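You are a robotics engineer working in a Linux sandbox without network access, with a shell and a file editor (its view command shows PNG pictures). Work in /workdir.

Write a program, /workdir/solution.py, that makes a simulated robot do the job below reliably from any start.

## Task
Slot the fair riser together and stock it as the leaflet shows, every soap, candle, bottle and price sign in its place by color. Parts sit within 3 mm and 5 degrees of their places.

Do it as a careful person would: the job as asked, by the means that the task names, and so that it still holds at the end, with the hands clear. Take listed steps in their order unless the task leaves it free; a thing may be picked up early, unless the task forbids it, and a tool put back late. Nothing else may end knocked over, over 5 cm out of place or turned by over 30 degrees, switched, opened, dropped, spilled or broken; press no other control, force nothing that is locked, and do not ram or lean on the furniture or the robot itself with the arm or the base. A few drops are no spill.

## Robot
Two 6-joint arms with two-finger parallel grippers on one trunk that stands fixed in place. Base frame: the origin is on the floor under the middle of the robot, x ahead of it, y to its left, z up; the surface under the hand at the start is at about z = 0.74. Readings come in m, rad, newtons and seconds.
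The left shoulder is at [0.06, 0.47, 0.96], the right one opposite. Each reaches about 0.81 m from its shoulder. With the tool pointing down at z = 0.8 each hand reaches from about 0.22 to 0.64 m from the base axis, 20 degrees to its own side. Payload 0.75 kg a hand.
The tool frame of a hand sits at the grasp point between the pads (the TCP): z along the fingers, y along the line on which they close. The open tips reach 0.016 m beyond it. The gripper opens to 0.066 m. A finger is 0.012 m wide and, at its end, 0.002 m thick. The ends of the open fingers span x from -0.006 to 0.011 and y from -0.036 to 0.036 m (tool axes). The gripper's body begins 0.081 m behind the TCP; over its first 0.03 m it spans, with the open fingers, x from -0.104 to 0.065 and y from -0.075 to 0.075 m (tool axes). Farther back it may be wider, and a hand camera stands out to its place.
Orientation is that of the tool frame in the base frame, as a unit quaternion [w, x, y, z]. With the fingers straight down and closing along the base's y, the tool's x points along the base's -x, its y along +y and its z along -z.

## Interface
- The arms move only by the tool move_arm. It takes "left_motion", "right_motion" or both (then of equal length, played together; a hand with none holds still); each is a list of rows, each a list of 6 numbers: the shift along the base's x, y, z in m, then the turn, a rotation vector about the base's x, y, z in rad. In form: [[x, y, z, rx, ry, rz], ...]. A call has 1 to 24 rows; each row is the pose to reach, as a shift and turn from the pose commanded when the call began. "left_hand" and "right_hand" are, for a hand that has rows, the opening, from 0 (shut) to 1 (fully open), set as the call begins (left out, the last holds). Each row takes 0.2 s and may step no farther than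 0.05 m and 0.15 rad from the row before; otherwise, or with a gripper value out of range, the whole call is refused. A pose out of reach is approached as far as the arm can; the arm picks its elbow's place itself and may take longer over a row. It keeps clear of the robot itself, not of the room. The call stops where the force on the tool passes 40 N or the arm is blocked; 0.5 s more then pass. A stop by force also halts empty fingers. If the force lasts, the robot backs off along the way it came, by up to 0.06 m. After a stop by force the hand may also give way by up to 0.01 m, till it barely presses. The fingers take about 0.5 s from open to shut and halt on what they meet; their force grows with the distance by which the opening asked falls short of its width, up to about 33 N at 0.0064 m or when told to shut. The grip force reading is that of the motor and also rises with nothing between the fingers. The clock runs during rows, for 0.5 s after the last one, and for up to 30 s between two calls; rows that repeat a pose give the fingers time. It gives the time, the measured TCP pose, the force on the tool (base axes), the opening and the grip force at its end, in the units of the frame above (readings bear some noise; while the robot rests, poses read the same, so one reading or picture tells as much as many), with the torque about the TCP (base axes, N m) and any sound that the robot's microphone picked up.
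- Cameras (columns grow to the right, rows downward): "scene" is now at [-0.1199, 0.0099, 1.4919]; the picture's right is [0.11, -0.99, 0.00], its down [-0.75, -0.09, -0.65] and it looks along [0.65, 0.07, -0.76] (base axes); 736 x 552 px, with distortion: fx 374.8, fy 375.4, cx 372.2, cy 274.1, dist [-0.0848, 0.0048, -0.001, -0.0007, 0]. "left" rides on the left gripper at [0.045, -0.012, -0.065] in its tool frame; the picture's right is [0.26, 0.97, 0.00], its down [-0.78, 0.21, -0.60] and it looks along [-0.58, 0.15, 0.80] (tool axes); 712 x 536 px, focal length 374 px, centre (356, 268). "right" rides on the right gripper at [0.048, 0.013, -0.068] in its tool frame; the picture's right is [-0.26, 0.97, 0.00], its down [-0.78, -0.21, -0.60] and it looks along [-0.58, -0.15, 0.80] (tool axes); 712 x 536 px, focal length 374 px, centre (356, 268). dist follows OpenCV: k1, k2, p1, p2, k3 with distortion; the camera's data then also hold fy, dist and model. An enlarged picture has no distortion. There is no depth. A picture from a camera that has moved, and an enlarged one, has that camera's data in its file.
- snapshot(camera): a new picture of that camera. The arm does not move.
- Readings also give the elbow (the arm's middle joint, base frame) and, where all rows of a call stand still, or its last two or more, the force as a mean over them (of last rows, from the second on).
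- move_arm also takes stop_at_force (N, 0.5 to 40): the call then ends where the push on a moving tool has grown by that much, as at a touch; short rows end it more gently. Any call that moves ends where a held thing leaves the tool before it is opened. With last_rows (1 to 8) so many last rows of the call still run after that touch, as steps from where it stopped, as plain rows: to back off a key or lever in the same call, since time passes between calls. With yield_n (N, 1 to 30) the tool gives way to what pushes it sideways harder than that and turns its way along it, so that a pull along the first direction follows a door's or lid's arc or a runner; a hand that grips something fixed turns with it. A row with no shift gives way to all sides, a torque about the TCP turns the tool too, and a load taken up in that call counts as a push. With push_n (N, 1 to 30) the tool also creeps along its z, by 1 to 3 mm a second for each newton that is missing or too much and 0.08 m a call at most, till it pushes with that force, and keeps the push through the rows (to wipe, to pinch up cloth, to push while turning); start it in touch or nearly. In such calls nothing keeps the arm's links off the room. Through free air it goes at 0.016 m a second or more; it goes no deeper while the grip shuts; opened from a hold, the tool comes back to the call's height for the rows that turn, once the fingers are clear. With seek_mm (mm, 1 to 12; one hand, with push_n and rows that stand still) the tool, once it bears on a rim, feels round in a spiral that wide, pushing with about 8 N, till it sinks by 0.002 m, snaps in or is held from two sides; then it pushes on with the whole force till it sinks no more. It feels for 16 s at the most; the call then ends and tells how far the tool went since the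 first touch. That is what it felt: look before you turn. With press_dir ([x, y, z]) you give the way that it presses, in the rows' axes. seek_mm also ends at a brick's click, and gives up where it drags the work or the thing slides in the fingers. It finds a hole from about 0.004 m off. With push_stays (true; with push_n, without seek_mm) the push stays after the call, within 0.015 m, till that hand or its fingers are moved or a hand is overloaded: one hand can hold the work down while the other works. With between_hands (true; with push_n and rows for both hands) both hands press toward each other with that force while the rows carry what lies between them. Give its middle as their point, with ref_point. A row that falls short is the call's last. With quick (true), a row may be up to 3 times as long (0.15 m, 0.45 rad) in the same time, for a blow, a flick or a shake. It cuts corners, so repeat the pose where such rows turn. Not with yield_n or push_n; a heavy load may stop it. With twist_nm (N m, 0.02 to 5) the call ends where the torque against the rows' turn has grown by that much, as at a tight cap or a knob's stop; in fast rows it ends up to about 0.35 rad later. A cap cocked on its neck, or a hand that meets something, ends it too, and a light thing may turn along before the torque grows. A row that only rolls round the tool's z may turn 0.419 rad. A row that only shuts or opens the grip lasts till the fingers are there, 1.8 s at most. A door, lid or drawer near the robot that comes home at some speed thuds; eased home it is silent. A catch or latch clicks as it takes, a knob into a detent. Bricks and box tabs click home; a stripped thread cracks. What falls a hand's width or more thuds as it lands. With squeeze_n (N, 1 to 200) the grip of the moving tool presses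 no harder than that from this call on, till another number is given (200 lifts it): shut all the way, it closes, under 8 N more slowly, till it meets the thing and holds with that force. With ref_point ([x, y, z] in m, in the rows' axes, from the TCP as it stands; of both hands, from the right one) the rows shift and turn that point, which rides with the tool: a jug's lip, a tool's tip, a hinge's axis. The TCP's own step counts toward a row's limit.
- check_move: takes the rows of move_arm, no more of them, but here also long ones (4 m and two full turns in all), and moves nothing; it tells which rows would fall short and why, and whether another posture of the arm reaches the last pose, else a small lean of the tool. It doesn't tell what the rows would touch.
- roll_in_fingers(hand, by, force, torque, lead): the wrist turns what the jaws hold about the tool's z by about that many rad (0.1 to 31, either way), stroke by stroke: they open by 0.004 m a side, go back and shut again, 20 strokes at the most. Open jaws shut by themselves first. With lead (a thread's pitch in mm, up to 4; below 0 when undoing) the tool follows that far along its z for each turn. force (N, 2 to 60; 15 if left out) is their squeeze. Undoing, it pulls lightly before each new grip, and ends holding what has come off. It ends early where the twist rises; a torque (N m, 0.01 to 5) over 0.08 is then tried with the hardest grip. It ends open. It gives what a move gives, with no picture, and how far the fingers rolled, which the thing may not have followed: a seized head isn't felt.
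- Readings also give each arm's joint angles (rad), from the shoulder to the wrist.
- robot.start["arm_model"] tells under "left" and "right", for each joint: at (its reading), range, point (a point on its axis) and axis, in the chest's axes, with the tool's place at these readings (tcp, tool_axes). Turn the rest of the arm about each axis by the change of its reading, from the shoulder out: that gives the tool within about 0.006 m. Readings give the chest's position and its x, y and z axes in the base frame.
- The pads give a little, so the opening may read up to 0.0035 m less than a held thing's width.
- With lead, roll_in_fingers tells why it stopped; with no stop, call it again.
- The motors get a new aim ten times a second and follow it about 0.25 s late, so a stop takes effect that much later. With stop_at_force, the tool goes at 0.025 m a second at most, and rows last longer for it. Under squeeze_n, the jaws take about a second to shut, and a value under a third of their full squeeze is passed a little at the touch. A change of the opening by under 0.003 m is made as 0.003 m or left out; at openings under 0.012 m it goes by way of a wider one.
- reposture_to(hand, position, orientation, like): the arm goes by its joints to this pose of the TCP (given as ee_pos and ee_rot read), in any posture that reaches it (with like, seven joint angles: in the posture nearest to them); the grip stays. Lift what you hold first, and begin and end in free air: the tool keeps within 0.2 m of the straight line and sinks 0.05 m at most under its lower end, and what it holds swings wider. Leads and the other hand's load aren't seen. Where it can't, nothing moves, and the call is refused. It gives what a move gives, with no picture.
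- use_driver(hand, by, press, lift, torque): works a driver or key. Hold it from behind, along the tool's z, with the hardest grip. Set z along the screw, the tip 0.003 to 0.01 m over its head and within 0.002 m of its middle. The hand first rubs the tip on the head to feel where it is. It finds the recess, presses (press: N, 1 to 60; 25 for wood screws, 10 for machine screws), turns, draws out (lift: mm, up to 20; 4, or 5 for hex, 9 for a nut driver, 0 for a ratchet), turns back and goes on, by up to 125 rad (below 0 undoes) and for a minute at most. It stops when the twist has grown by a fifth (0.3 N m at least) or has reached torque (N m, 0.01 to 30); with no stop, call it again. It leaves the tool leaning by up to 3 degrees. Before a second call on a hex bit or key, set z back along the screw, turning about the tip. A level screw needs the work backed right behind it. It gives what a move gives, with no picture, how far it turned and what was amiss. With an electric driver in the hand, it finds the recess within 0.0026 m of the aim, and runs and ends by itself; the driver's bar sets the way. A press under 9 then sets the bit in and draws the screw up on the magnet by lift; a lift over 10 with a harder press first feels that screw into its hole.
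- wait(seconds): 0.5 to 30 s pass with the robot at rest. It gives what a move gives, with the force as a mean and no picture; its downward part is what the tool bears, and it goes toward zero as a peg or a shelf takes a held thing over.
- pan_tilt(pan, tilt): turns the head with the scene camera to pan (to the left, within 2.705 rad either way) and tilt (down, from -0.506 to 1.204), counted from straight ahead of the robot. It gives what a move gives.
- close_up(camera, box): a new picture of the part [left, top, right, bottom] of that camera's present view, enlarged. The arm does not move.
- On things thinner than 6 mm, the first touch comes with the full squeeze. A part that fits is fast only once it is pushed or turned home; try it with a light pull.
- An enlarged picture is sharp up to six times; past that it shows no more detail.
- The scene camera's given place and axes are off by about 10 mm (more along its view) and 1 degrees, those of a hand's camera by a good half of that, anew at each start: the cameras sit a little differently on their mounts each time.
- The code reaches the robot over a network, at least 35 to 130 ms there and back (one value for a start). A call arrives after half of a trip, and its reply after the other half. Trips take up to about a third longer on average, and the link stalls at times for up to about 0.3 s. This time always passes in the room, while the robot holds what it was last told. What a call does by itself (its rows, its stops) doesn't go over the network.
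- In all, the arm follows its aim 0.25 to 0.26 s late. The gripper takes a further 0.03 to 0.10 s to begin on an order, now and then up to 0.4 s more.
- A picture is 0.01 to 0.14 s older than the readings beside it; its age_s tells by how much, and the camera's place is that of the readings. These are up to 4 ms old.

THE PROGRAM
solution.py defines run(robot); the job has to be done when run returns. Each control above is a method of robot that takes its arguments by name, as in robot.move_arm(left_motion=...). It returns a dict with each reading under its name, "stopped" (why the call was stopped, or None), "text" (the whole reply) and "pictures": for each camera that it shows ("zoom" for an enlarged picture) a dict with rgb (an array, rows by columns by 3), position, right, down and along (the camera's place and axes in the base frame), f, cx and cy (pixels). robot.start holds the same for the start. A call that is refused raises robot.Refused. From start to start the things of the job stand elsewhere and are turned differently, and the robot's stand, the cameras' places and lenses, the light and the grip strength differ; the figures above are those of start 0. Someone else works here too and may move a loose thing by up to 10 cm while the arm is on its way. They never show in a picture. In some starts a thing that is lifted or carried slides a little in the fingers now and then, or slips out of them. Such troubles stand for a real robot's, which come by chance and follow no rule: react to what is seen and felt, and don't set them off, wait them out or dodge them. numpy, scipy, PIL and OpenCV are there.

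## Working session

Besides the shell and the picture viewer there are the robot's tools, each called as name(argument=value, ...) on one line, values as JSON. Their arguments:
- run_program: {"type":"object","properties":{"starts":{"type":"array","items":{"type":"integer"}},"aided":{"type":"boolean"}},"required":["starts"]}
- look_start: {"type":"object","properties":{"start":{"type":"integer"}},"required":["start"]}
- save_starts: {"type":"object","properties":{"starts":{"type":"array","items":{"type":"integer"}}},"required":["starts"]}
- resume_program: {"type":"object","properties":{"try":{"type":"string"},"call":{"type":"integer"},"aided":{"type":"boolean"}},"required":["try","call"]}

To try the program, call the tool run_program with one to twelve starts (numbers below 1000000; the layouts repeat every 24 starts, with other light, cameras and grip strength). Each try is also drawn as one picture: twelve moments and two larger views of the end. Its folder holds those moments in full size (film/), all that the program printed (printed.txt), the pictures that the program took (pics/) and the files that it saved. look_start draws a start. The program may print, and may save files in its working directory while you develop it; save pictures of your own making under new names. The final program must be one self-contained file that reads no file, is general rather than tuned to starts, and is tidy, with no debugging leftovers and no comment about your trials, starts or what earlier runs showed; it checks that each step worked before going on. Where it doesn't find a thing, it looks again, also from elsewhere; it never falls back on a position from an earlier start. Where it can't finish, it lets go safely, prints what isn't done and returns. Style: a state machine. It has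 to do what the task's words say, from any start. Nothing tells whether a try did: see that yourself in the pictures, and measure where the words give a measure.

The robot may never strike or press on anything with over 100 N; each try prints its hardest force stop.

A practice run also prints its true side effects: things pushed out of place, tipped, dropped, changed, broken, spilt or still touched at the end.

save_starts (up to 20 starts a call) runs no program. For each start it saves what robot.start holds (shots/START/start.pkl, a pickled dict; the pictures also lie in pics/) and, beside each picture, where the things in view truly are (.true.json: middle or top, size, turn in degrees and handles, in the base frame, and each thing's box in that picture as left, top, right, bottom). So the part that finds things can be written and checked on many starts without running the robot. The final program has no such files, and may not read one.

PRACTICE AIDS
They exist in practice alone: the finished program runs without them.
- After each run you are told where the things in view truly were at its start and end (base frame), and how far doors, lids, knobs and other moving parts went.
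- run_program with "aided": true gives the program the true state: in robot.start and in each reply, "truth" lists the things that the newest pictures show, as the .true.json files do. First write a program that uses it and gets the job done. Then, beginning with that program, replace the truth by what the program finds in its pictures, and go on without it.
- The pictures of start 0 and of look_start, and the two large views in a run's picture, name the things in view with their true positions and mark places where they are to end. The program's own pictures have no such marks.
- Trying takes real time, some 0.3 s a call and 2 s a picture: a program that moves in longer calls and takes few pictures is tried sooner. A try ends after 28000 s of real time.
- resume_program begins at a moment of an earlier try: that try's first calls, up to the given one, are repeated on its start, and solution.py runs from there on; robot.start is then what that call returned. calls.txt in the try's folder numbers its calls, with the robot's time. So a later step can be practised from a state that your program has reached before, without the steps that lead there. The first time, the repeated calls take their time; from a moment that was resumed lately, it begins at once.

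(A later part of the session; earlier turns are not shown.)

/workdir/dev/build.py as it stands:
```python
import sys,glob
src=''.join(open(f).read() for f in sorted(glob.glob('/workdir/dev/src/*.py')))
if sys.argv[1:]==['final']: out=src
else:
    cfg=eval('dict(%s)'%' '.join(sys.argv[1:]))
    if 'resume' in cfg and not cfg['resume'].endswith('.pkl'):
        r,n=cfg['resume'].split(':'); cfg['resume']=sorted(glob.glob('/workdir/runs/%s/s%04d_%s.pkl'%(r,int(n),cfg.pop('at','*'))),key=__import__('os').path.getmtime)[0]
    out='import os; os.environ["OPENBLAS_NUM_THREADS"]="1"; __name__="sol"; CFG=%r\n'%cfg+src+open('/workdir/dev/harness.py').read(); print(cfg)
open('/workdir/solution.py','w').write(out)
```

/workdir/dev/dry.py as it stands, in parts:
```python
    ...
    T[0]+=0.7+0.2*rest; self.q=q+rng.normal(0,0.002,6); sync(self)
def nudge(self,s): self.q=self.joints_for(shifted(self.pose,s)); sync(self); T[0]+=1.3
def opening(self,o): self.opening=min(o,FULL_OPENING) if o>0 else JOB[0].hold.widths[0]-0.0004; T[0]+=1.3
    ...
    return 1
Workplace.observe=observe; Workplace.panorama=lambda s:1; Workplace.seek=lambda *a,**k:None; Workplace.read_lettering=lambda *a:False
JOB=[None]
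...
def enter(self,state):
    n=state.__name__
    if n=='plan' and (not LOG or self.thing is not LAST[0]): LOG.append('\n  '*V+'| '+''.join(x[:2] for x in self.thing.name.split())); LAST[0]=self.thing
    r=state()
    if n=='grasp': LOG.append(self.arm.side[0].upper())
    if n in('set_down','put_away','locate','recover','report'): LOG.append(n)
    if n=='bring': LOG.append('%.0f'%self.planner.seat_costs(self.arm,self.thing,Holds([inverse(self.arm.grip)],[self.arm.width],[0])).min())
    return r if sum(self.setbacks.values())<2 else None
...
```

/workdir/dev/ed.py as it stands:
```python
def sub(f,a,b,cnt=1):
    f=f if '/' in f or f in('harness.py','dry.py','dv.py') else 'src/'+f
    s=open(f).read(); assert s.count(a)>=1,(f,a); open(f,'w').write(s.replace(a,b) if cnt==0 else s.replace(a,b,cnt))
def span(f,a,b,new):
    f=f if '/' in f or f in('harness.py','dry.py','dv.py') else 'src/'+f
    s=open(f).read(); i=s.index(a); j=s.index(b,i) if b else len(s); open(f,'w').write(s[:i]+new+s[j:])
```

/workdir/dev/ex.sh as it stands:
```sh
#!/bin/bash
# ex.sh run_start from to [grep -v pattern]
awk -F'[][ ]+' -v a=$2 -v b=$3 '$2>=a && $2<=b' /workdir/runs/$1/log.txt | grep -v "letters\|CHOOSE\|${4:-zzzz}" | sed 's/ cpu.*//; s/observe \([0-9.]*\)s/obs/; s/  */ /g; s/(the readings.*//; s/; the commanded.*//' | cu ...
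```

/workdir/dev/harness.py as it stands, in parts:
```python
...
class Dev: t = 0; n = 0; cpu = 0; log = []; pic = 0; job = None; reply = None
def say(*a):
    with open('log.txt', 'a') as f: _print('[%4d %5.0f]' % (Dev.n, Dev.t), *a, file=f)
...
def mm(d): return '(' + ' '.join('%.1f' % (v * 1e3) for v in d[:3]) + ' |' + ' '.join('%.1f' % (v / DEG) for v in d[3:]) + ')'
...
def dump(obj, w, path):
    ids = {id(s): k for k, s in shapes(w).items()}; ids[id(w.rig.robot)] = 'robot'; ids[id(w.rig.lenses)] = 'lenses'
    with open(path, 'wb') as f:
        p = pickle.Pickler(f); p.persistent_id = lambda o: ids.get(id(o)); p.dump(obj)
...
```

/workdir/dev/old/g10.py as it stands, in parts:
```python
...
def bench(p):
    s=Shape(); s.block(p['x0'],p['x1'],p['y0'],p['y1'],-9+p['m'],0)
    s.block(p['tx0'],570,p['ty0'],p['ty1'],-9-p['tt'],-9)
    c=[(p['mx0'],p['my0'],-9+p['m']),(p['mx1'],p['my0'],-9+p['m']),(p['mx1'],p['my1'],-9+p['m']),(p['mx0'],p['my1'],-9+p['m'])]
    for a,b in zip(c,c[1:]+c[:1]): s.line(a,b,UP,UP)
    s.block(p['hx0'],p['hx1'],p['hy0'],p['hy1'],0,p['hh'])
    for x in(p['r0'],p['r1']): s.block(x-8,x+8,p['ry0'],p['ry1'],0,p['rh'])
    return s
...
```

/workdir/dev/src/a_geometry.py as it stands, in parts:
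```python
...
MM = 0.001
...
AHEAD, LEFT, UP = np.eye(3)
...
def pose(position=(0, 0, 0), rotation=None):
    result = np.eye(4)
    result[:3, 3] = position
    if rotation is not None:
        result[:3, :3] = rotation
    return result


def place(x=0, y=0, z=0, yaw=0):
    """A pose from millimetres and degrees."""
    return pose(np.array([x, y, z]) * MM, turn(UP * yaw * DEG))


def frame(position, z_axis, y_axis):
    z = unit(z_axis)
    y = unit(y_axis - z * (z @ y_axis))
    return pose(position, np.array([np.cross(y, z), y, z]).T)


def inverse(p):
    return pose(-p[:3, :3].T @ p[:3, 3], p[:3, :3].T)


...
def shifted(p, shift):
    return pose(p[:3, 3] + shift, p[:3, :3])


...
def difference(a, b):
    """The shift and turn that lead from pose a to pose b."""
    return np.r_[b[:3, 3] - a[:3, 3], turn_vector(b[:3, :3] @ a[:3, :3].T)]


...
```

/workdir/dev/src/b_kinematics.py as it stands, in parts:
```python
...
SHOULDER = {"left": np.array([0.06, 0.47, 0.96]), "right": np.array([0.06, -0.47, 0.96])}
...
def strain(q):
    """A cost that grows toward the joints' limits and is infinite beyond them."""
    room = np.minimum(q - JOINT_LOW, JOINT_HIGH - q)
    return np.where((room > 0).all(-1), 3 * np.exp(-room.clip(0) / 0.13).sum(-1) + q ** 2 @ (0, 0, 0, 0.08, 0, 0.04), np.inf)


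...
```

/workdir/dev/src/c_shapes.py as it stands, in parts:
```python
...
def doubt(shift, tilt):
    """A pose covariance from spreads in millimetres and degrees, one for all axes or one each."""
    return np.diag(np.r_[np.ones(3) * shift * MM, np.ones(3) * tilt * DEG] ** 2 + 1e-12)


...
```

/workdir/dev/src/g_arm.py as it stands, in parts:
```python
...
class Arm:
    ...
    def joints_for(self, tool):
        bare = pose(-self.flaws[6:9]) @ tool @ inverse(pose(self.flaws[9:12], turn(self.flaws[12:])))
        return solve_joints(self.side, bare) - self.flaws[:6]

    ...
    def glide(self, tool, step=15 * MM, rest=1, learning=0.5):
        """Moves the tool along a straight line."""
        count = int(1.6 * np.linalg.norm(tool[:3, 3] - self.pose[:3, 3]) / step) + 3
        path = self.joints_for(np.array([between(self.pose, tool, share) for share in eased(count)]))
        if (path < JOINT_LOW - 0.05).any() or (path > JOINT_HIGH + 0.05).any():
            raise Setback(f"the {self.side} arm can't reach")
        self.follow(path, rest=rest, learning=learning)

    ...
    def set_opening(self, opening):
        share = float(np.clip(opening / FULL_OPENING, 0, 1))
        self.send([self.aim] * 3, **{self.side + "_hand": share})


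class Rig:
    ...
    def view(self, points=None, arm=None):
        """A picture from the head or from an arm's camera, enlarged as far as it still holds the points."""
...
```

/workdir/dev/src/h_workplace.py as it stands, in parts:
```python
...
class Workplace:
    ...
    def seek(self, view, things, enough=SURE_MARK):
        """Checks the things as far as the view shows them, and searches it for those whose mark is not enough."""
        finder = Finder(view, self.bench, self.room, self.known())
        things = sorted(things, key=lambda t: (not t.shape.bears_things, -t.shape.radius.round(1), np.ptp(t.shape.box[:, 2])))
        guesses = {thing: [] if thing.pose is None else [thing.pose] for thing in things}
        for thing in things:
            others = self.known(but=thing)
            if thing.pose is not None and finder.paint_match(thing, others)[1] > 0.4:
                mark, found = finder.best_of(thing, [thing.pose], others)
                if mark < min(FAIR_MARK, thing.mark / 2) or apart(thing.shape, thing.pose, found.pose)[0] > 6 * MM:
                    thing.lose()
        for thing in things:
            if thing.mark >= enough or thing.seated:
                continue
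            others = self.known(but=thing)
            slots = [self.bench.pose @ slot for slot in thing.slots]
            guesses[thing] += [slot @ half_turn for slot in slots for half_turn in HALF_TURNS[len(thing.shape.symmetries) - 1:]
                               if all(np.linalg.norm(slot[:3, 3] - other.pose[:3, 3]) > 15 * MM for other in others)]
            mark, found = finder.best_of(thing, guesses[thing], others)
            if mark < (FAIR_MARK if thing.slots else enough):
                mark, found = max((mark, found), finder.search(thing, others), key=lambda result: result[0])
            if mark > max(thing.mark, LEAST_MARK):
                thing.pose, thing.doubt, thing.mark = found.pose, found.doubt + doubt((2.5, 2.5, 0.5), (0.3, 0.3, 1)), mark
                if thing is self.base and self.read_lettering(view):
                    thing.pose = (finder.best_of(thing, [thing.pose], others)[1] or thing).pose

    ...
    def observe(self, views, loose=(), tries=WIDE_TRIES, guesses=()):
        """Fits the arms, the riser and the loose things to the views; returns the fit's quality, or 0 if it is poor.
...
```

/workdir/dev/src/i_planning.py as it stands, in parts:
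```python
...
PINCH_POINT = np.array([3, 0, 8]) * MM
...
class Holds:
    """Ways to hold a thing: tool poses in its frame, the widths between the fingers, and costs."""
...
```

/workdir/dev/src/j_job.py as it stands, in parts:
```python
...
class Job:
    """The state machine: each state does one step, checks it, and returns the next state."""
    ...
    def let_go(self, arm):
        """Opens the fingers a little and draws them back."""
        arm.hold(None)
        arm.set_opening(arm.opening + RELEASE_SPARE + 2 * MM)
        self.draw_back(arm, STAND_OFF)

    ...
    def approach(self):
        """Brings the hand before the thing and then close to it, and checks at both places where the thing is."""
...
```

```bash
cd /workdir/dev; python - <<'E'
from ed import *
sub('h_workplace.py','HALF_TURNS[len(thing.shape.symmetries) - 1:]','HALF_TURNS')
sub('dry.py','Workplace.read_lettering=lambda *a:False','Workplace.read_lettering=lambda *a:False; Job.lies_as_expected=lambda s:True')
sub('dry.py','def nudge(self,s)','def nudge(self,s)')
E
cat > x5.py <<'E'
Dev.job=job
for s in ('survey','calibrate','review'): job.enter(getattr(job,s))
dump((job,'plan',Dev.n,Dev.t),job.workplace,'s%04d_exp.pkl'%Dev.n)
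w=job.workplace; base=job.thing=w.base; arm=job.arm=job.rig.arms[0]
say('base',mm(difference(w.bench.pose,base.pose)))
opts=[frame(np.array([x,y,14.5])*MM,-UP,s*LEFT)@pose(-PINCH_POINT) for x in (0,) for y in (-147.8,147.8) for s in (-1,1)]
tool=min(opts,key=lambda t: strain(arm.joints_for(base.pose@t))+np.linalg.norm((base.pose@t)[:3,3]-SHOULDER['left'])*10)
job.hold=Holds([tool],[0.0144-0.008],[0])
say(job.approach().__name__)
arm.glide(base.pose@tool,step=0.01); arm.set_opening(0); say('open',arm.opening)
G=inverse(base.pose)@arm.pose; B0=base.pose
def show():
    base.pose=arm.pose@inverse(G); want=base.pose; base.doubt=doubt((4,4,0.5),(0.2,0.2,3))
    w.observe([job.rig.view(base.box)],[base]); say('   hand says',mm(difference(B0,want)),'seen',mm(difference(B0,base.pose)),'w',arm.opening,Dev.reply['left_ft_torque'])
show()
for x,y,a in ((0,0,4),(0,0,8),(0,0,0),(0,0,-8),(0,0,0),(25,0,0),(0,0,0),(0,15,0),(0,0,0)):
    arm.glide(shifted(B0@place(yaw=a),np.array([x,y,0])*MM)@G,step=0.006,learning=0); say('cmd',x,y,a); show()
job.let_go(arm); name=None
E
python build.py "code='/workdir/dev/x5.py', moves=1"
```

```text
{'code': '/workdir/dev/x5.py', 'moves': 1}
```

run_program(starts=[7])

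```text
start 7: the program ran to its end; ended at 64 s after 51 calls; force stops 0; side effects: none; picture: runs/028_start7/film.png
truly, at the start (base frame, m): riser base middle [0.515, 0.184, 0.756], turned 90.0 degrees; stepped side middle [0.468, -0.064, 0.861], turned 0.0 degrees; stepped side middle [0.468, -0.101, 0.861], turned 0.0 degrees; front rail middle [0.465, 0.006, 0.762], turned 0.0 degrees; header sign middle [0.465, -0.028, 0.777], turned 0.0 degrees; soap shelf middle [0.465, 0.494, 0.755], turned 0.0 degrees; pink guest soap middle [0.325, 0.111, 0.77], turned -90.0 degrees; green guest soap middle [0.298, 0.272, 0.77], turned 121.0 degrees; purple guest soap middle [0.325, 0.196, 0.77], turned -90.0 degrees; pink price sign middle [0.349, -0.159, 0.771], turned -90.0 degrees; candle shelf middle [0.518, 0.667, 0.753], turned -44.0 degrees; yellow travel candle middle [0.571, -0.302, 0.757], turned 102.0 degrees; red travel candle middle [0.61, -0.23, 0.766], turned -177.0 degrees; teal travel candle middle [0.416, -0.3, 0.757], turned 128.0 degrees; yellow price sign middle [0.313, -0.159, 0.771], turned -90.0 degrees; bottle shelf middle [0.465, 0.406, 0.755], turned 0.0 degrees
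truly, at the end (base frame, m): riser base middle [0.516, 0.189, 0.756], turned 91.0 degrees; stepped side middle [0.468, -0.064, 0.861], turned 0.0 degrees; stepped side middle [0.468, -0.101, 0.861], turned 0.0 degrees; front rail middle [0.465, 0.006, 0.762], turned 0.0 degrees; header sign middle [0.465, -0.028, 0.777], turned 0.0 degrees; soap shelf middle [0.465, 0.494, 0.755], turned 0.0 degrees; pink guest soap middle [0.325, 0.111, 0.77], turned -90.0 degrees; green guest soap middle [0.298, 0.272, 0.77], turned 121.0 degrees; purple guest soap middle [0.325, 0.196, 0.77], turned -90.0 degrees; pink price sign middle [0.349, -0.159, 0.771], turned -90.0 degrees; candle shelf middle [0.518, 0.667, 0.753], turned -44.0 degrees; yellow travel candle middle [0.571, -0.302, 0.757], turned 102.0 degrees; red travel candle middle [0.61, -0.23, 0.766], turned -177.0 degrees; teal travel candle middle [0.416, -0.3, 0.757], turned 128.0 degrees; yellow price sign middle [0.313, -0.159, 0.771], turned -90.0 degrees; bottle shelf middle [0.465, 0.406, 0.755], turned 0.0 degrees
seated 1
```

```bash
cd /workdir/dev; W=200 ./ex.sh 028_start7 0 1000 | tail -52
```

```text
[ 18 22] REVIEW 
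[ 19 25] move r 1 (-0.4 -0.8 0.2 |-0.2 0.2 -0.1) F [2.2, 1.0, -4.8] w 66.0
[ 22 25] obs q0.75 n1 S:0.85/1126 
[ 22 25] base (14.5 -11.7 -0.0 |-0.3 -0.0 -179.6)
[ 23 28] move l 1 (-0.1 -1.6 0.2 |-0.0 -0.5 -0.3) F [-9.1, 2.5, 2.2] w 66.0
[ 25 30] obs q0.86 n1 l:0.90/223 key 0.95/70 base(0.1 0.1 0.0 |0.0 -0.0 -0.0) left(1.0 0.5 1.9 |-0.0 -0.1 -0.0)
[ 26 32] move l 4 (0.4 0.0 -0.0 |-0.0 -0.3 0.1) F [1.8, -1.0, 4.0] w 20.4
[ 27 34] move l 5 (0.7 1.1 0.5 |-0.2 0.1 0.0) F [2.1, -0.6, 4.9] w 20.4
[ 28 34] obs q0.89 n1 l:0.92/228 key 0.92/77 base(-0.3 -0.1 0.0 |0.0 0.0 -0.0)
[ 28 34] grasp
[ 29 36] move l 6 (-0.1 1.1 0.5 |0.0 0.2 0.0) F [2.1, -0.7, 4.0] w 20.4
[ 30 37] open 0.0144
[ 31 37] obs q0.73 n1 S:0.95/208 key 0.96/196 base(0.0 0.7 -0.1 |-0.1 0.0 0.1)
[ 31 37] hand says (0.0 -0.0 0.0 |0.0 -0.0 0.0) seen (0.0 0.7 -0.1 |-0.1 0.0 0.1) w 0.0144 [-0.18, 0.19, 0.09]
[ 32 40] move l 5 (1.9 0.8 0.2 |-0.1 -0.2 -2.1) F [15.7, -3.2, -5.9] w 14.4
[ 32 40] cmd 0 0 4
[ 33 40] obs q0.73 n1 S:0.95/204 key 0.96/195 base(-0.1 0.8 -0.0 |0.0 0.1 -0.3)
[ 33 40] hand says (-3.4 0.5 0.6 |-0.1 -0.2 1.9) seen (-3.6 1.2 0.6 |-0.1 -0.1 1.6) w 0.0144 [0.08, 0.17, -0.34]
[ 34 42] move l 6 (2.4 0.9 0.0 |-0.0 -0.3 -3.0) F [13.3, -3.1, -5.4] w 14.4
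[ 34 42] cmd 0 0 8
[ 35 42] obs q0.75 n1 S:0.96/182 key 0.96/182 base(-2.5 0.1 0.0 |-0.0 0.2 -1.2)
[ 35 42] hand says (-5.3 0.1 0.2 |-0.0 -0.3 5.0) seen (-7.8 0.2 0.2 |-0.1 -0.1 3.7) w 0.0144 [-0.02, 0.07, -0.51]
[ 36 44] move l 7 (-4.3 -1.1 -0.2 |-0.1 0.6 0.9) F [-17.5, 4.1, 6.4] w 14.4
[ 36 44] cmd 0 0 0
[ 37 44] obs q0.74 n1 S:0.94/209 key 0.95/198 base(0.8 0.6 -0.1 |-0.0 -0.4 0.5)
[ 37 44] hand says (-2.1 -1.2 0.1 |-0.1 0.6 0.9) seen (-1.3 -0.6 0.0 |-0.1 0.2 1.5) w 0.0144 [-0.13, -0.21, 0.16]
[ 38 47] move l 9 (-2.4 0.6 -0.4 |-0.1 0.5 2.4) F [-16.6, 3.4, 6.1] w 14.8
[ 38 47] cmd 0 0 -8
[ 39 47] obs q0.75 n1 S:0.90/240 key 0.93/199 base(6.6 0.2 0.1 |-0.0 -0.3 2.8)
[ 39 47] hand says (3.7 -0.3 -0.1 |-0.1 0.5 -5.6) seen (10.3 -0.1 -0.1 |-0.1 0.1 -2.8) w 0.0148 [0.09, -0.22, 0.35]
[ 40 50] move l 7 (2.3 1.8 -0.1 |-0.0 -0.2 -0.5) F [8.4, -2.4, -7.5] w 14.4
[ 40 50] cmd 0 0 0
[ 41 50] obs q0.70 n1 S:0.94/210 key 0.96/197 base(0.3 0.2 -0.0 |-0.1 0.2 0.2)
[ 41 50] hand says (1.2 1.8 -0.1 |-0.0 -0.2 -0.5) seen (1.5 2.0 -0.1 |-0.1 -0.0 -0.3) w 0.0144 [-0.33, -0.27, -0.05]
[ 42 53] move l 9 (-4.0 -0.8 -0.6 |0.1 0.8 -2.2) F [-19.6, 5.4, 7.7] w 14.4
[ 42 53] cmd 25 0 0
[ 43 53] obs q0.69 n1 S:0.92/222 key 0.96/193 base(-1.6 0.6 0.1 |-0.2 -0.6 -0.5)
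[ 43 53] hand says (15.1 -0.6 -0.9 |0.1 0.8 -2.2) seen (13.5 -0.1 -0.8 |-0.1 0.2 -2.7) w 0.0144 [-0.06, -0.3, -0.31]
[ 44 56] move l 8 (2.9 1.9 -0.2 |-0.1 -0.1 0.1) F [16.0, -5.0, -6.6] w 14.4
[ 44 56] cmd 0 0 0
[ 45 56] obs q0.68 n1 S:0.92/207 key 0.94/194 base(0.0 0.7 -0.0 |-0.0 0.1 0.2)
[ 45 56] hand says (3.3 1.9 0.1 |-0.1 -0.1 0.1) seen (3.3 2.6 0.1 |-0.1 -0.0 0.3) w 0.0144 [0.08, 0.31, 0.07]
[ 46 58] move l 6 (-0.3 -10.3 -0.2 |-0.3 -0.3 0.2) F [14.9, -7.9, -6.9] w 14.4
[ 46 58] cmd 0 15 0
[ 47 58] obs q0.74 n1 S:0.93/208 key 0.94/199 base(1.5 0.2 -0.0 |0.1 0.2 0.5)
[ 47 58] hand says (0.2 4.6 0.6 |-0.3 -0.3 0.2) seen (1.6 4.9 0.5 |-0.2 -0.1 0.7) w 0.0144 [0.19, 0.29, 0.17]
[ 48 60] move l 4 (-0.1 4.6 -0.3 |0.2 0.5 0.3) F [-14.3, 5.7, 4.4] w 14.4
[ 48 60] cmd 0 0 0
[ 49 60] obs q0.76 n1 S:0.94/206 key 0.95/198 base(-0.1 0.4 0.0 |-0.2 -0.3 0.4)
[ 49 60] hand says (0.6 4.7 -0.8 |0.2 0.5 0.3) seen (0.5 5.1 -0.8 |-0.0 0.1 0.8) w 0.0144 [-0.2, -0.37, 0.11]
[ 51 64] move l 9 (-0.4 0.0 -1.8 |-0.0 0.2 -0.4) F [0.5, -0.7, -6.9] w 22.4
[ 51 64] END
```

```bash
cd /workdir/dev; wc -l src/*.py; ls; cat build.py; cat dryall.sh
```

```text
    93 src/a_geometry.py
    76 src/b_kinematics.py
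   245 src/c_shapes.py
   216 src/d_parts.py
   225 src/e_vision.py
   208 src/f_finder.py
   236 src/g_arm.py
   208 src/h_workplace.py
   335 src/i_planning.py
   397 src/j_job.py
  2239 total
__pycache__
build.py
d1.txt
d2.txt
dry.py
dryall.sh
dv.py
e10.py
e8.py
e9.py
ed.py
ends.py
ex.sh
harness.py
lg.py
mont.py
old
old_measure.py
p1.py
p2.py
p3.py
p4.py
src
t1.py
t10.py
t2.py
t3.py
t4.py
t5.py
t6.py
t7.py
t8.py
t9.py
vis0.py
x1.py
x2.py
x3.py
x4.py
x5.py
xl.py
import sys,glob
src=''.join(open(f).read() for f in sorted(glob.glob('/workdir/dev/src/*.py')))
if sys.argv[1:]==['final']: out=src
else:
    cfg=eval('dict(%s)'%' '.join(sys.argv[1:]))
    if 'resume' in cfg and not cfg['resume'].endswith('.pkl'):
        r,n=cfg['resume'].split(':'); cfg['resume']=sorted(glob.glob('/workdir/runs/%s/s%04d_%s.pkl'%(r,int(n),cfg.pop('at','*'))),key=__import__('os').path.getmtime)[0]
    out='import os; os.environ["OPENBLAS_NUM_THREADS"]="1"; __name__="sol"; CFG=%r\n'%cfg+src+open('/workdir/dev/harness.py').read(); print(cfg)
open('/workdir/solution.py','w').write(out)
(timeout 570 python dry.py $(seq 0 2 23) > d1.txt 2>&1 &) ; timeout 570 python dry.py $(seq 1 2 23) > d2.txt 2>&1; while pgrep -f "python dry.py" >/dev/null; do sleep 1; done; cat d1.txt d2.txt | sort -n | sed 's/set_down/s/g; s/ | / /g; s/ sim / /; s/ cpu [0-9]*//'
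```

```bash
cd /workdir/dev; cat src/j_job.py
```

```text
# ---------------------------------------------------------------- the job

MOST_SETBACKS, MOST_MISSES = 14, 8
HOVER = 3 * MM
SEARCH_SPOTS = [(x, y) for x in (-140, 40, 170) for y in (-420, -210, 0, 210, 420)]


def misfit(thing, goal):
    """How far the thing's feet lie sideways from where the goal would put them."""
    feet = thing.shape.feet
    return abs((apply(thing.pose, feet) - apply(goal, feet))[:, :2]).max()


def doubt_about(thing, pivot, axes, covariance):
    """The covariance about the thing's centre of a motion that is given about a pivot and in other axes."""
    lever = np.eye(6)
    lever[:3, 3:] = np.cross(thing.centre - pivot, np.eye(3))
    change = lever @ np.kron(np.eye(2), axes)
    return change @ covariance @ change.T


def grip_doubt(arm, shift, tilt):
    """The doubt about a held thing, which can slide and turn between the pads but hardly otherwise."""
    return doubt_about(arm.load, apply(arm.pose, PINCH_POINT), arm.pose[:3, :3], doubt((shift, 0.5, shift), (1.2, tilt, 1.2)))


def round_about(point, reach):
    return point + corners(-1, 1, -1, 1, -0.5, 0.5) * reach


class Job:
    """The state machine: each state does one step, checks it, and returns the next state."""

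    def __init__(self, robot):
        self.rig = Rig(robot)
        self.workplace = Workplace(self.rig)
        self.planner = Planner(self.workplace)
        self.thing = self.arm = self.hold = self.seating = self.goal = None
        self.setbacks, self.misses = Counter(), 0

    def run(self, state):
        while state:
            try:
                state = self.enter(state)
            except Setback as setback:
                print(f"{state.__name__}: {setback}")
                self.setbacks[self.thing] += 1
                state = self.recover if self.setbacks[self.thing] < MOST_SETBACKS + 4 else self.report

    def enter(self, state):
        return state()

    # ---- moves and looks that the states share

    def travel(self, arm, q):
        if abs(q - arm.q).max() > 0.04:
            arm.follow(self.planner.find_path(arm, q))

    def park(self, arm):
        q = solve_joints(arm.side, PARKED[arm.side])
        self.travel(arm, q)
        if arm.adrift:
            arm.jump(q)

    def let_go(self, arm):
        """Opens the fingers a little and draws them back."""
        arm.hold(None)
        arm.set_opening(arm.opening + RELEASE_SPARE + 2 * MM)
        self.draw_back(arm, STAND_OFF)

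    def draw_back(self, arm, distance):
        for share in (1, 0.7, 0.4):
            if arm.reaches(backed(arm.pose, distance * share)):
                return arm.glide(backed(arm.pose, distance * share), rest=0, learning=0)

    def lift(self, arm, height):
        arm.glide(shifted(arm.pose, UP * height), rest=0, learning=0)

    def look_from(self, arm, points, distance):
        """Takes the arm's camera to where it sees the points; None if it can't get there."""
        q = self.planner.choose_viewpoint(arm, points, distance)
        if q is None:
            return None
        self.park(self.rig.other(arm))
        self.travel(arm, q)
        if arm.opening < FULL_OPENING - 3 * MM:
            arm.set_opening(FULL_OPENING)
        return self.rig.view(arm=arm)

    def look_at_seat(self):
        """Finds how the thing lies to its seat, by both cameras or else by the head's; tells whether it was seen."""
        thing, workplace = self.thing, self.workplace
        points = np.vstack([round_about(point, 0.025) for point in (*thing.box, *apply(workplace.seat_of(thing), thing.shape.box))])
        views = [self.rig.view(points), self.rig.view(arm=self.arm)]
        loose = [thing] + [bearer for bearer in workplace.bearers(thing) if bearer is not workplace.base]
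        return bool(workplace.observe(views, loose) or workplace.observe(views[:1], loose, NEAR_TRIES[:2]))

    def measure_load(self):
        if not self.look_at_seat():
            raise Setback(f"the {self.thing.name} is not seen in the hand")

    def expect_jolt(self):
        """Widens the doubt about the arm, the base and what holds the thing, which a touch may have shifted."""
        base = self.workplace.base
        self.arm.flaw_doubt += 0.002 * FLAW_DOUBT
        base.doubt = base.doubt + doubt((1.2, 1.2, 0), (0, 0, 0.3))
        for bearer in self.workplace.bearers(self.thing):
            if bearer is not base:
                sway = doubt((0.4, 0.4, 0.1), (0.7 if bearer in self.workplace.sides else 0.1, 0.1, 0.15))
                bearer.doubt = doubt_about(bearer, bearer.pose[:3, 3], bearer.pose[:3, :3], sway)

    # ---- states: finding out what is to be done

    def survey(self):
        for arm in self.rig.arms:
            arm.jump(solve_joints(arm.side, PARKED[arm.side]))
        self.rig.turn_head(0.1, 0.88)
        view = self.workplace.panorama()
        self.workplace.find_bench(view)
        self.workplace.seek(view, self.workplace.things)
        return self.calibrate

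    def calibrate(self):
        """Each hand looks over its half of the table, which shows its arm's flaws and what the head can't see."""
        workplace = self.workplace
        for arm, spots in zip(self.rig.arms, (((-150, 60), (0, 330)), ((0, -190), (30, -400)))):
            for spot in (None, *spots):
                if spot:
                    view = self.look_from(arm, round_about((workplace.bench.pose @ place(*spot, 25))[:3, 3], 0.05), 0.27)
                else:
                    view = self.rig.view(arm=arm)
                if view and workplace.observe([view]):
                    workplace.seek(view, [thing for thing in workplace.things if thing.mark < SURE_MARK])
                    if workplace.base.pose is not None:
                        workplace.read_lettering(view)
        workplace.base.seated = True
        return self.review

    def review(self):
        """With the hands clear, checks that everything is where it was left."""
        for arm in self.rig.arms:
            self.park(arm)
        view = self.workplace.panorama()
        self.workplace.observe([view])
        self.workplace.seek(view, self.workplace.things)
        return self.choose

    def choose(self):
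        due = [thing for thing in self.workplace.things if not thing.seated]
        if not due:
            return None
        thing = self.thing = min(due, key=lambda t: (t.step, self.setbacks[t] // 2))
        if self.setbacks[thing] >= MOST_SETBACKS:
            return self.report
        unsure = thing.mark < SURE_MARK or self.setbacks[thing] or self.workplace.is_home(thing, 20 * MM, 20 * DEG)
        return self.locate if unsure else self.plan

    def locate(self):
        """Looks for the thing with a hand's camera: where it was last seen, then all over the table."""
        thing, workplace = self.thing, self.workplace
        spots = [(workplace.bench.pose @ place(*spot, 20))[:3, 3] for spot in SEARCH_SPOTS]
        last_place = thing.last_place if thing.pose is None else thing.centre
        if last_place is not None:
            spots = [last_place] + sorted(spots, key=lambda spot: np.linalg.norm(spot - last_place))
        thing.mark = min(thing.mark, FAIR_MARK)
        for spot in spots:
            arms = sorted(self.rig.arms, key=lambda arm: np.linalg.norm(spot - SHOULDER[arm.side]))
            view = next(filter(None, (self.look_from(arm, round_about(spot, 0.04), 0.2 + thing.shape.radius / 2) for arm in arms)), None)
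            if view:
                workplace.observe([view])
                workplace.seek(view, [thing], enough=1)
                if thing.mark > (FAIR_MARK + SURE_MARK) / 2 and workplace.observe([view], [thing], NEAR_TRIES):
                    break
        if thing.mark < FAIR_MARK:
            raise Setback(f"the {thing.name} is not found")
        thing.seated = thing is workplace.base or workplace.is_home(thing)
        return self.review if thing.seated else self.plan

    # ---- states: taking the thing

    def plan(self):
        self.seating = self.planner.seating_holds(self.thing)
        _, self.arm, self.hold = self.planner.choose_pick(self.thing, self.seating)
        self.park(self.rig.other(self.arm))
        return self.approach

    def approach(self):
        """Brings the hand before the thing and then close to it, and checks at both places where the thing is."""
        arm, thing, hold = self.arm, self.thing, self.hold.tools[0]
        self.travel(arm, arm.joints_for(backed(thing.pose @ hold, STAND_OFF)))
        arm.set_opening(self.hold.openings(PICK_SPARE)[0])
        if self.lies_as_expected():
            arm.glide(backed(thing.pose @ hold, STAND_OFF - 8 * MM), rest=0)
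            arm.glide(backed(thing.pose @ hold, 24 * MM))
            if self.lies_as_expected():
                return self.grasp
            self.draw_back(arm, STAND_OFF / 2)
        if thing.pose is None:
            raise Setback(f"the {thing.name} is not where it was")
        return self.approach if self.rig.other(arm).load else self.plan

    def lies_as_expected(self):
        """Looks at the thing from the hand; if the fit is in doubt, searches the picture for it."""
        thing, workplace = self.thing, self.workplace
        view, expected = self.rig.view(arm=self.arm), thing.pose
        if self.rig.other(self.arm).load:
            if not workplace.observe([view], [thing]):
                raise Setback(f"the {thing.name} is not seen in the other hand")
        else:
            thing.doubt = thing.doubt + doubt((1.5, 1.5, 0.3), (0.2, 0.2, 1))
            if workplace.observe([view], [thing]) < GOOD_FIT:
                thing.mark = min(thing.mark, FAIR_MARK)
                workplace.seek(view, [thing], enough=1)
                if thing.pose is None or not workplace.observe([view], [thing], NEAR_TRIES[:2]):
                    thing.lose()
                    return False
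        return (np.array(apart(thing.shape, expected, thing.pose)) < (8 * MM, 10 * DEG)).all()

    def grasp(self):
        arm, thing, giver = self.arm, self.thing, self.rig.other(self.arm)
        arm.glide(thing.pose @ self.hold.tools[0], step=10 * MM)
        arm.set_opening(0)
        if not -4 * MM < arm.opening - self.hold.widths[0] < 2.5 * MM:
            raise Setback(f"the fingers have missed the {thing.name}")
        grip = inverse(arm.pose) @ thing.pose
        pinch = apply(grip @ self.hold.tools[0], PINCH_POINT)
        squaring = pose(pinch * (1, 0, 1), align((grip @ self.hold.tools[0])[:3, 1], LEFT)) @ pose(-pinch)
        thing.pose, arm.width, self.misses = arm.pose @ squaring @ grip, arm.opening, 0
        arm.hold(thing)
        thing.doubt = grip_doubt(arm, 2, 2.5)
        if giver.load:
            self.let_go(giver)
            self.park(giver)
        else:
            self.lift(arm, lift_of(thing))
        return self.route

    def route(self):
        """Takes the thing to its seat if this hold suits that, else to where it can be taken anew."""
        arm, thing = self.arm, self.thing
        held = Holds([inverse(arm.grip)], [arm.width], [0])
        costs = self.planner.seat_costs(arm, thing, held)[:, 0] + lever_cost(thing.shape, held.tools[0])
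        best = (costs.min(), None, None)
        for least, _, transfer in self.planner.transfers(thing) * 3:
            if best[0] > least + 3:
                best = min(best, transfer(thing, arm, held, self.seating) or best, key=lambda option: option[0])
        if not np.isfinite(best[0]):
            raise Setback(f"no way to pass the {thing.name} on")
        _, self.hold, self.goal = best
        if self.goal is not None:
            return self.hand_over if self.hold else self.set_down
        thing.pose = thing.pose @ inverse(thing.shape.symmetries[costs.argmin()])
        arm.hold(thing)
        return self.bring

    def hand_over(self):
        self.travel(self.arm, self.arm.joints_for(self.goal @ inverse(self.arm.grip)))
        self.arm = self.rig.other(self.arm)
        return self.approach

    def set_down(self):
        self.lower(self.goal @ inverse(self.arm.grip))
        self.thing.pose, self.thing.doubt = self.goal, doubt((2.5, 2.5, 0.5), (0.4, 0.4, 3))
        return self.plan

    def lower(self, tool):
        arm = self.arm
        self.travel(arm, arm.joints_for(shifted(tool, UP * 0.03)))
        arm.glide(shifted(tool, UP * 0.01))
        arm.nudge(UP * (tool[2, 3] - arm.pose[2, 3] - 2 * MM))
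        self.let_go(arm)

    # ---- states: seating the thing

    def bring(self):
        arm, thing = self.arm, self.thing
        entry = shifted(self.workplace.seat_of(thing), self.planner.entry_of(thing))
        self.travel(arm, arm.joints_for(entry @ inverse(arm.grip)))
        thing.doubt = grip_doubt(arm, 2.5, 3)
        self.expect_jolt()
        self.measure_load()
        return self.align

    def align(self):
        """Holds the thing just over its seat till the cameras show it in line."""
        arm, thing, workplace = self.arm, self.thing, self.workplace
        for bearer in workplace.bearers(thing):
            bearer.seated = bearer is workplace.base or workplace.is_home(bearer, 4 * MM, 2.5 * DEG)
        if not workplace.is_ready_for(thing):
            return self.put_away
        rise = UP * (thing.depth + HOVER) + RANDOM.normal(0, min(self.misses // 2, 3) * 0.3 * MM, 3) * (1, 1, 0)
        for look in range(3):
            goal = shifted(workplace.seat_of(thing), rise)
            for attempt in range(7):
                if look and misfit(thing, goal) < (0.45 + 0.05 * attempt) * MM:
                    break
                arm.settle(goal @ inverse(arm.grip), 0.35 if look or attempt else 0.8)
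                if not look and attempt:
                    break
            if look and not attempt:
                break
            if look < 2:
                thing.doubt = thing.doubt + grip_doubt(arm, 0.5, 0.5) / 10
                self.measure_load()
        return self.insert

    def insert(self):
        arm, thing, workplace = self.arm, self.thing, self.workplace
        floor, top = workplace.seat_of(thing)[2, 3] + thing.drop, thing.pose[2, 3]
        heights, step = np.linspace(top, floor - 2 * MM, int((top - floor + 2 * MM) / 0.014) + 2, retstep=True)
        for height in heights[1:]:
            arm.nudge(UP * step)
            if thing.pose[2, 3] > height + 5 * MM:
                break
        thing.doubt = grip_doubt(arm, 1.5, 2)
        self.expect_jolt()
        self.measure_load()
        feet = apply(thing.pose, thing.shape.feet) - apply(workplace.seat_of(thing), thing.shape.feet) - UP * thing.drop
        if abs(feet).max() < 3 * MM:
            return self.release
        self.lift(arm, workplace.seat_of(thing)[2, 3] + thing.depth + 12 * MM - thing.pose[2, 3])
        self.misses += 1
        if self.misses >= MOST_MISSES:
            raise Setback(f"the {thing.name} does not go in")
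        thing.doubt = grip_doubt(arm, 1, 1.5)
        self.expect_jolt()
        self.measure_load()
        return self.align

    def release(self):
        thing, workplace = self.thing, self.workplace
        self.let_go(self.arm)
        thing.pose, thing.doubt = workplace.seat_of(thing), SEATED_DOUBT
        self.expect_jolt()
        thing.seated = self.look_at_seat() and workplace.is_home(thing)
        if not thing.seated:
            raise Setback(f"the {thing.name} has not stayed in its place")
        return self.review

    # ---- states: when something has gone wrong

    def recover(self):
        """Sorts out what the hands hold, takes them clear, and starts the step afresh."""
        for arm in self.rig.arms:
            if arm.has_lost_load():
                arm.load.lose()
                arm.hold(None)
            arm.width = arm.opening
        holder = next((arm for arm in self.rig.arms if arm.load), None)
        for arm in self.rig.arms:
            cramped = arm.gaps(arm.q[None], arm.opening, self.workplace.obstacles(arm, but=arm.load), arm.load)[0] < 8 * MM
            if arm is not holder:
                if cramped or arm.load or arm.opening < SHUT:
                    self.let_go(arm)
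                if holder:
                    self.park(arm)
        if not holder:
            return self.review if self.workplace.base.seated else self.survey
        self.arm, self.misses = holder, 0
        if holder.gaps(holder.q[None], holder.opening, self.workplace.obstacles(holder, but=holder.load), holder.load)[0] < 8 * MM:
            self.lift(holder, self.thing.depth + 15 * MM)
        if holder.adrift:
            holder.jump(holder.q)
        return self.inspect

    def inspect(self):
        """Finds anew how the thing sits in the fingers, where it may have slid or swung."""
        arm, thing, count = self.arm, self.thing, self.setbacks[self.thing]
        if count >= MOST_SETBACKS or count % 4 == 0 and thing.shape.stands_alone:
            return self.put_away
        views = [self.rig.view(round_about(arm.pose[:3, 3], 0.05 + 1.5 * thing.shape.radius)), self.rig.view(arm=arm)]
        pinch = apply(arm.pose, PINCH_POINT)
        guesses = [twist(np.r_[-UP * drop * MM, arm.pose[:3, 1] * angle * DEG], pinch) @ thing.pose
                   for angle in (0, -15, 15, -30, 30, -45, 45, -65, 65, -90, 90) for drop in (0, 14)]
        thing.doubt = grip_doubt(arm, 2.5, 3)
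        if not self.workplace.observe(views, [thing], guesses=guesses):
            self.travel(arm, self.planner.choose_display(arm))
            raise Setback(f"the {thing.name} is not seen in the hand")
        return self.route

    def put_away(self):
        """Puts the held thing on the table, to take it afresh or to leave it."""
        tool = self.planner.choose_drop(self.arm)
        if tool is None:
            raise Setback(f"no room to put the {self.thing.name} down")
        self.lower(tool)
        return self.review

    def report(self):
        print("Not done:", ", ".join(thing.name for thing in self.workplace.things if not thing.seated))


def run(robot):
    job = Job(robot)
    job.run(job.survey)
```

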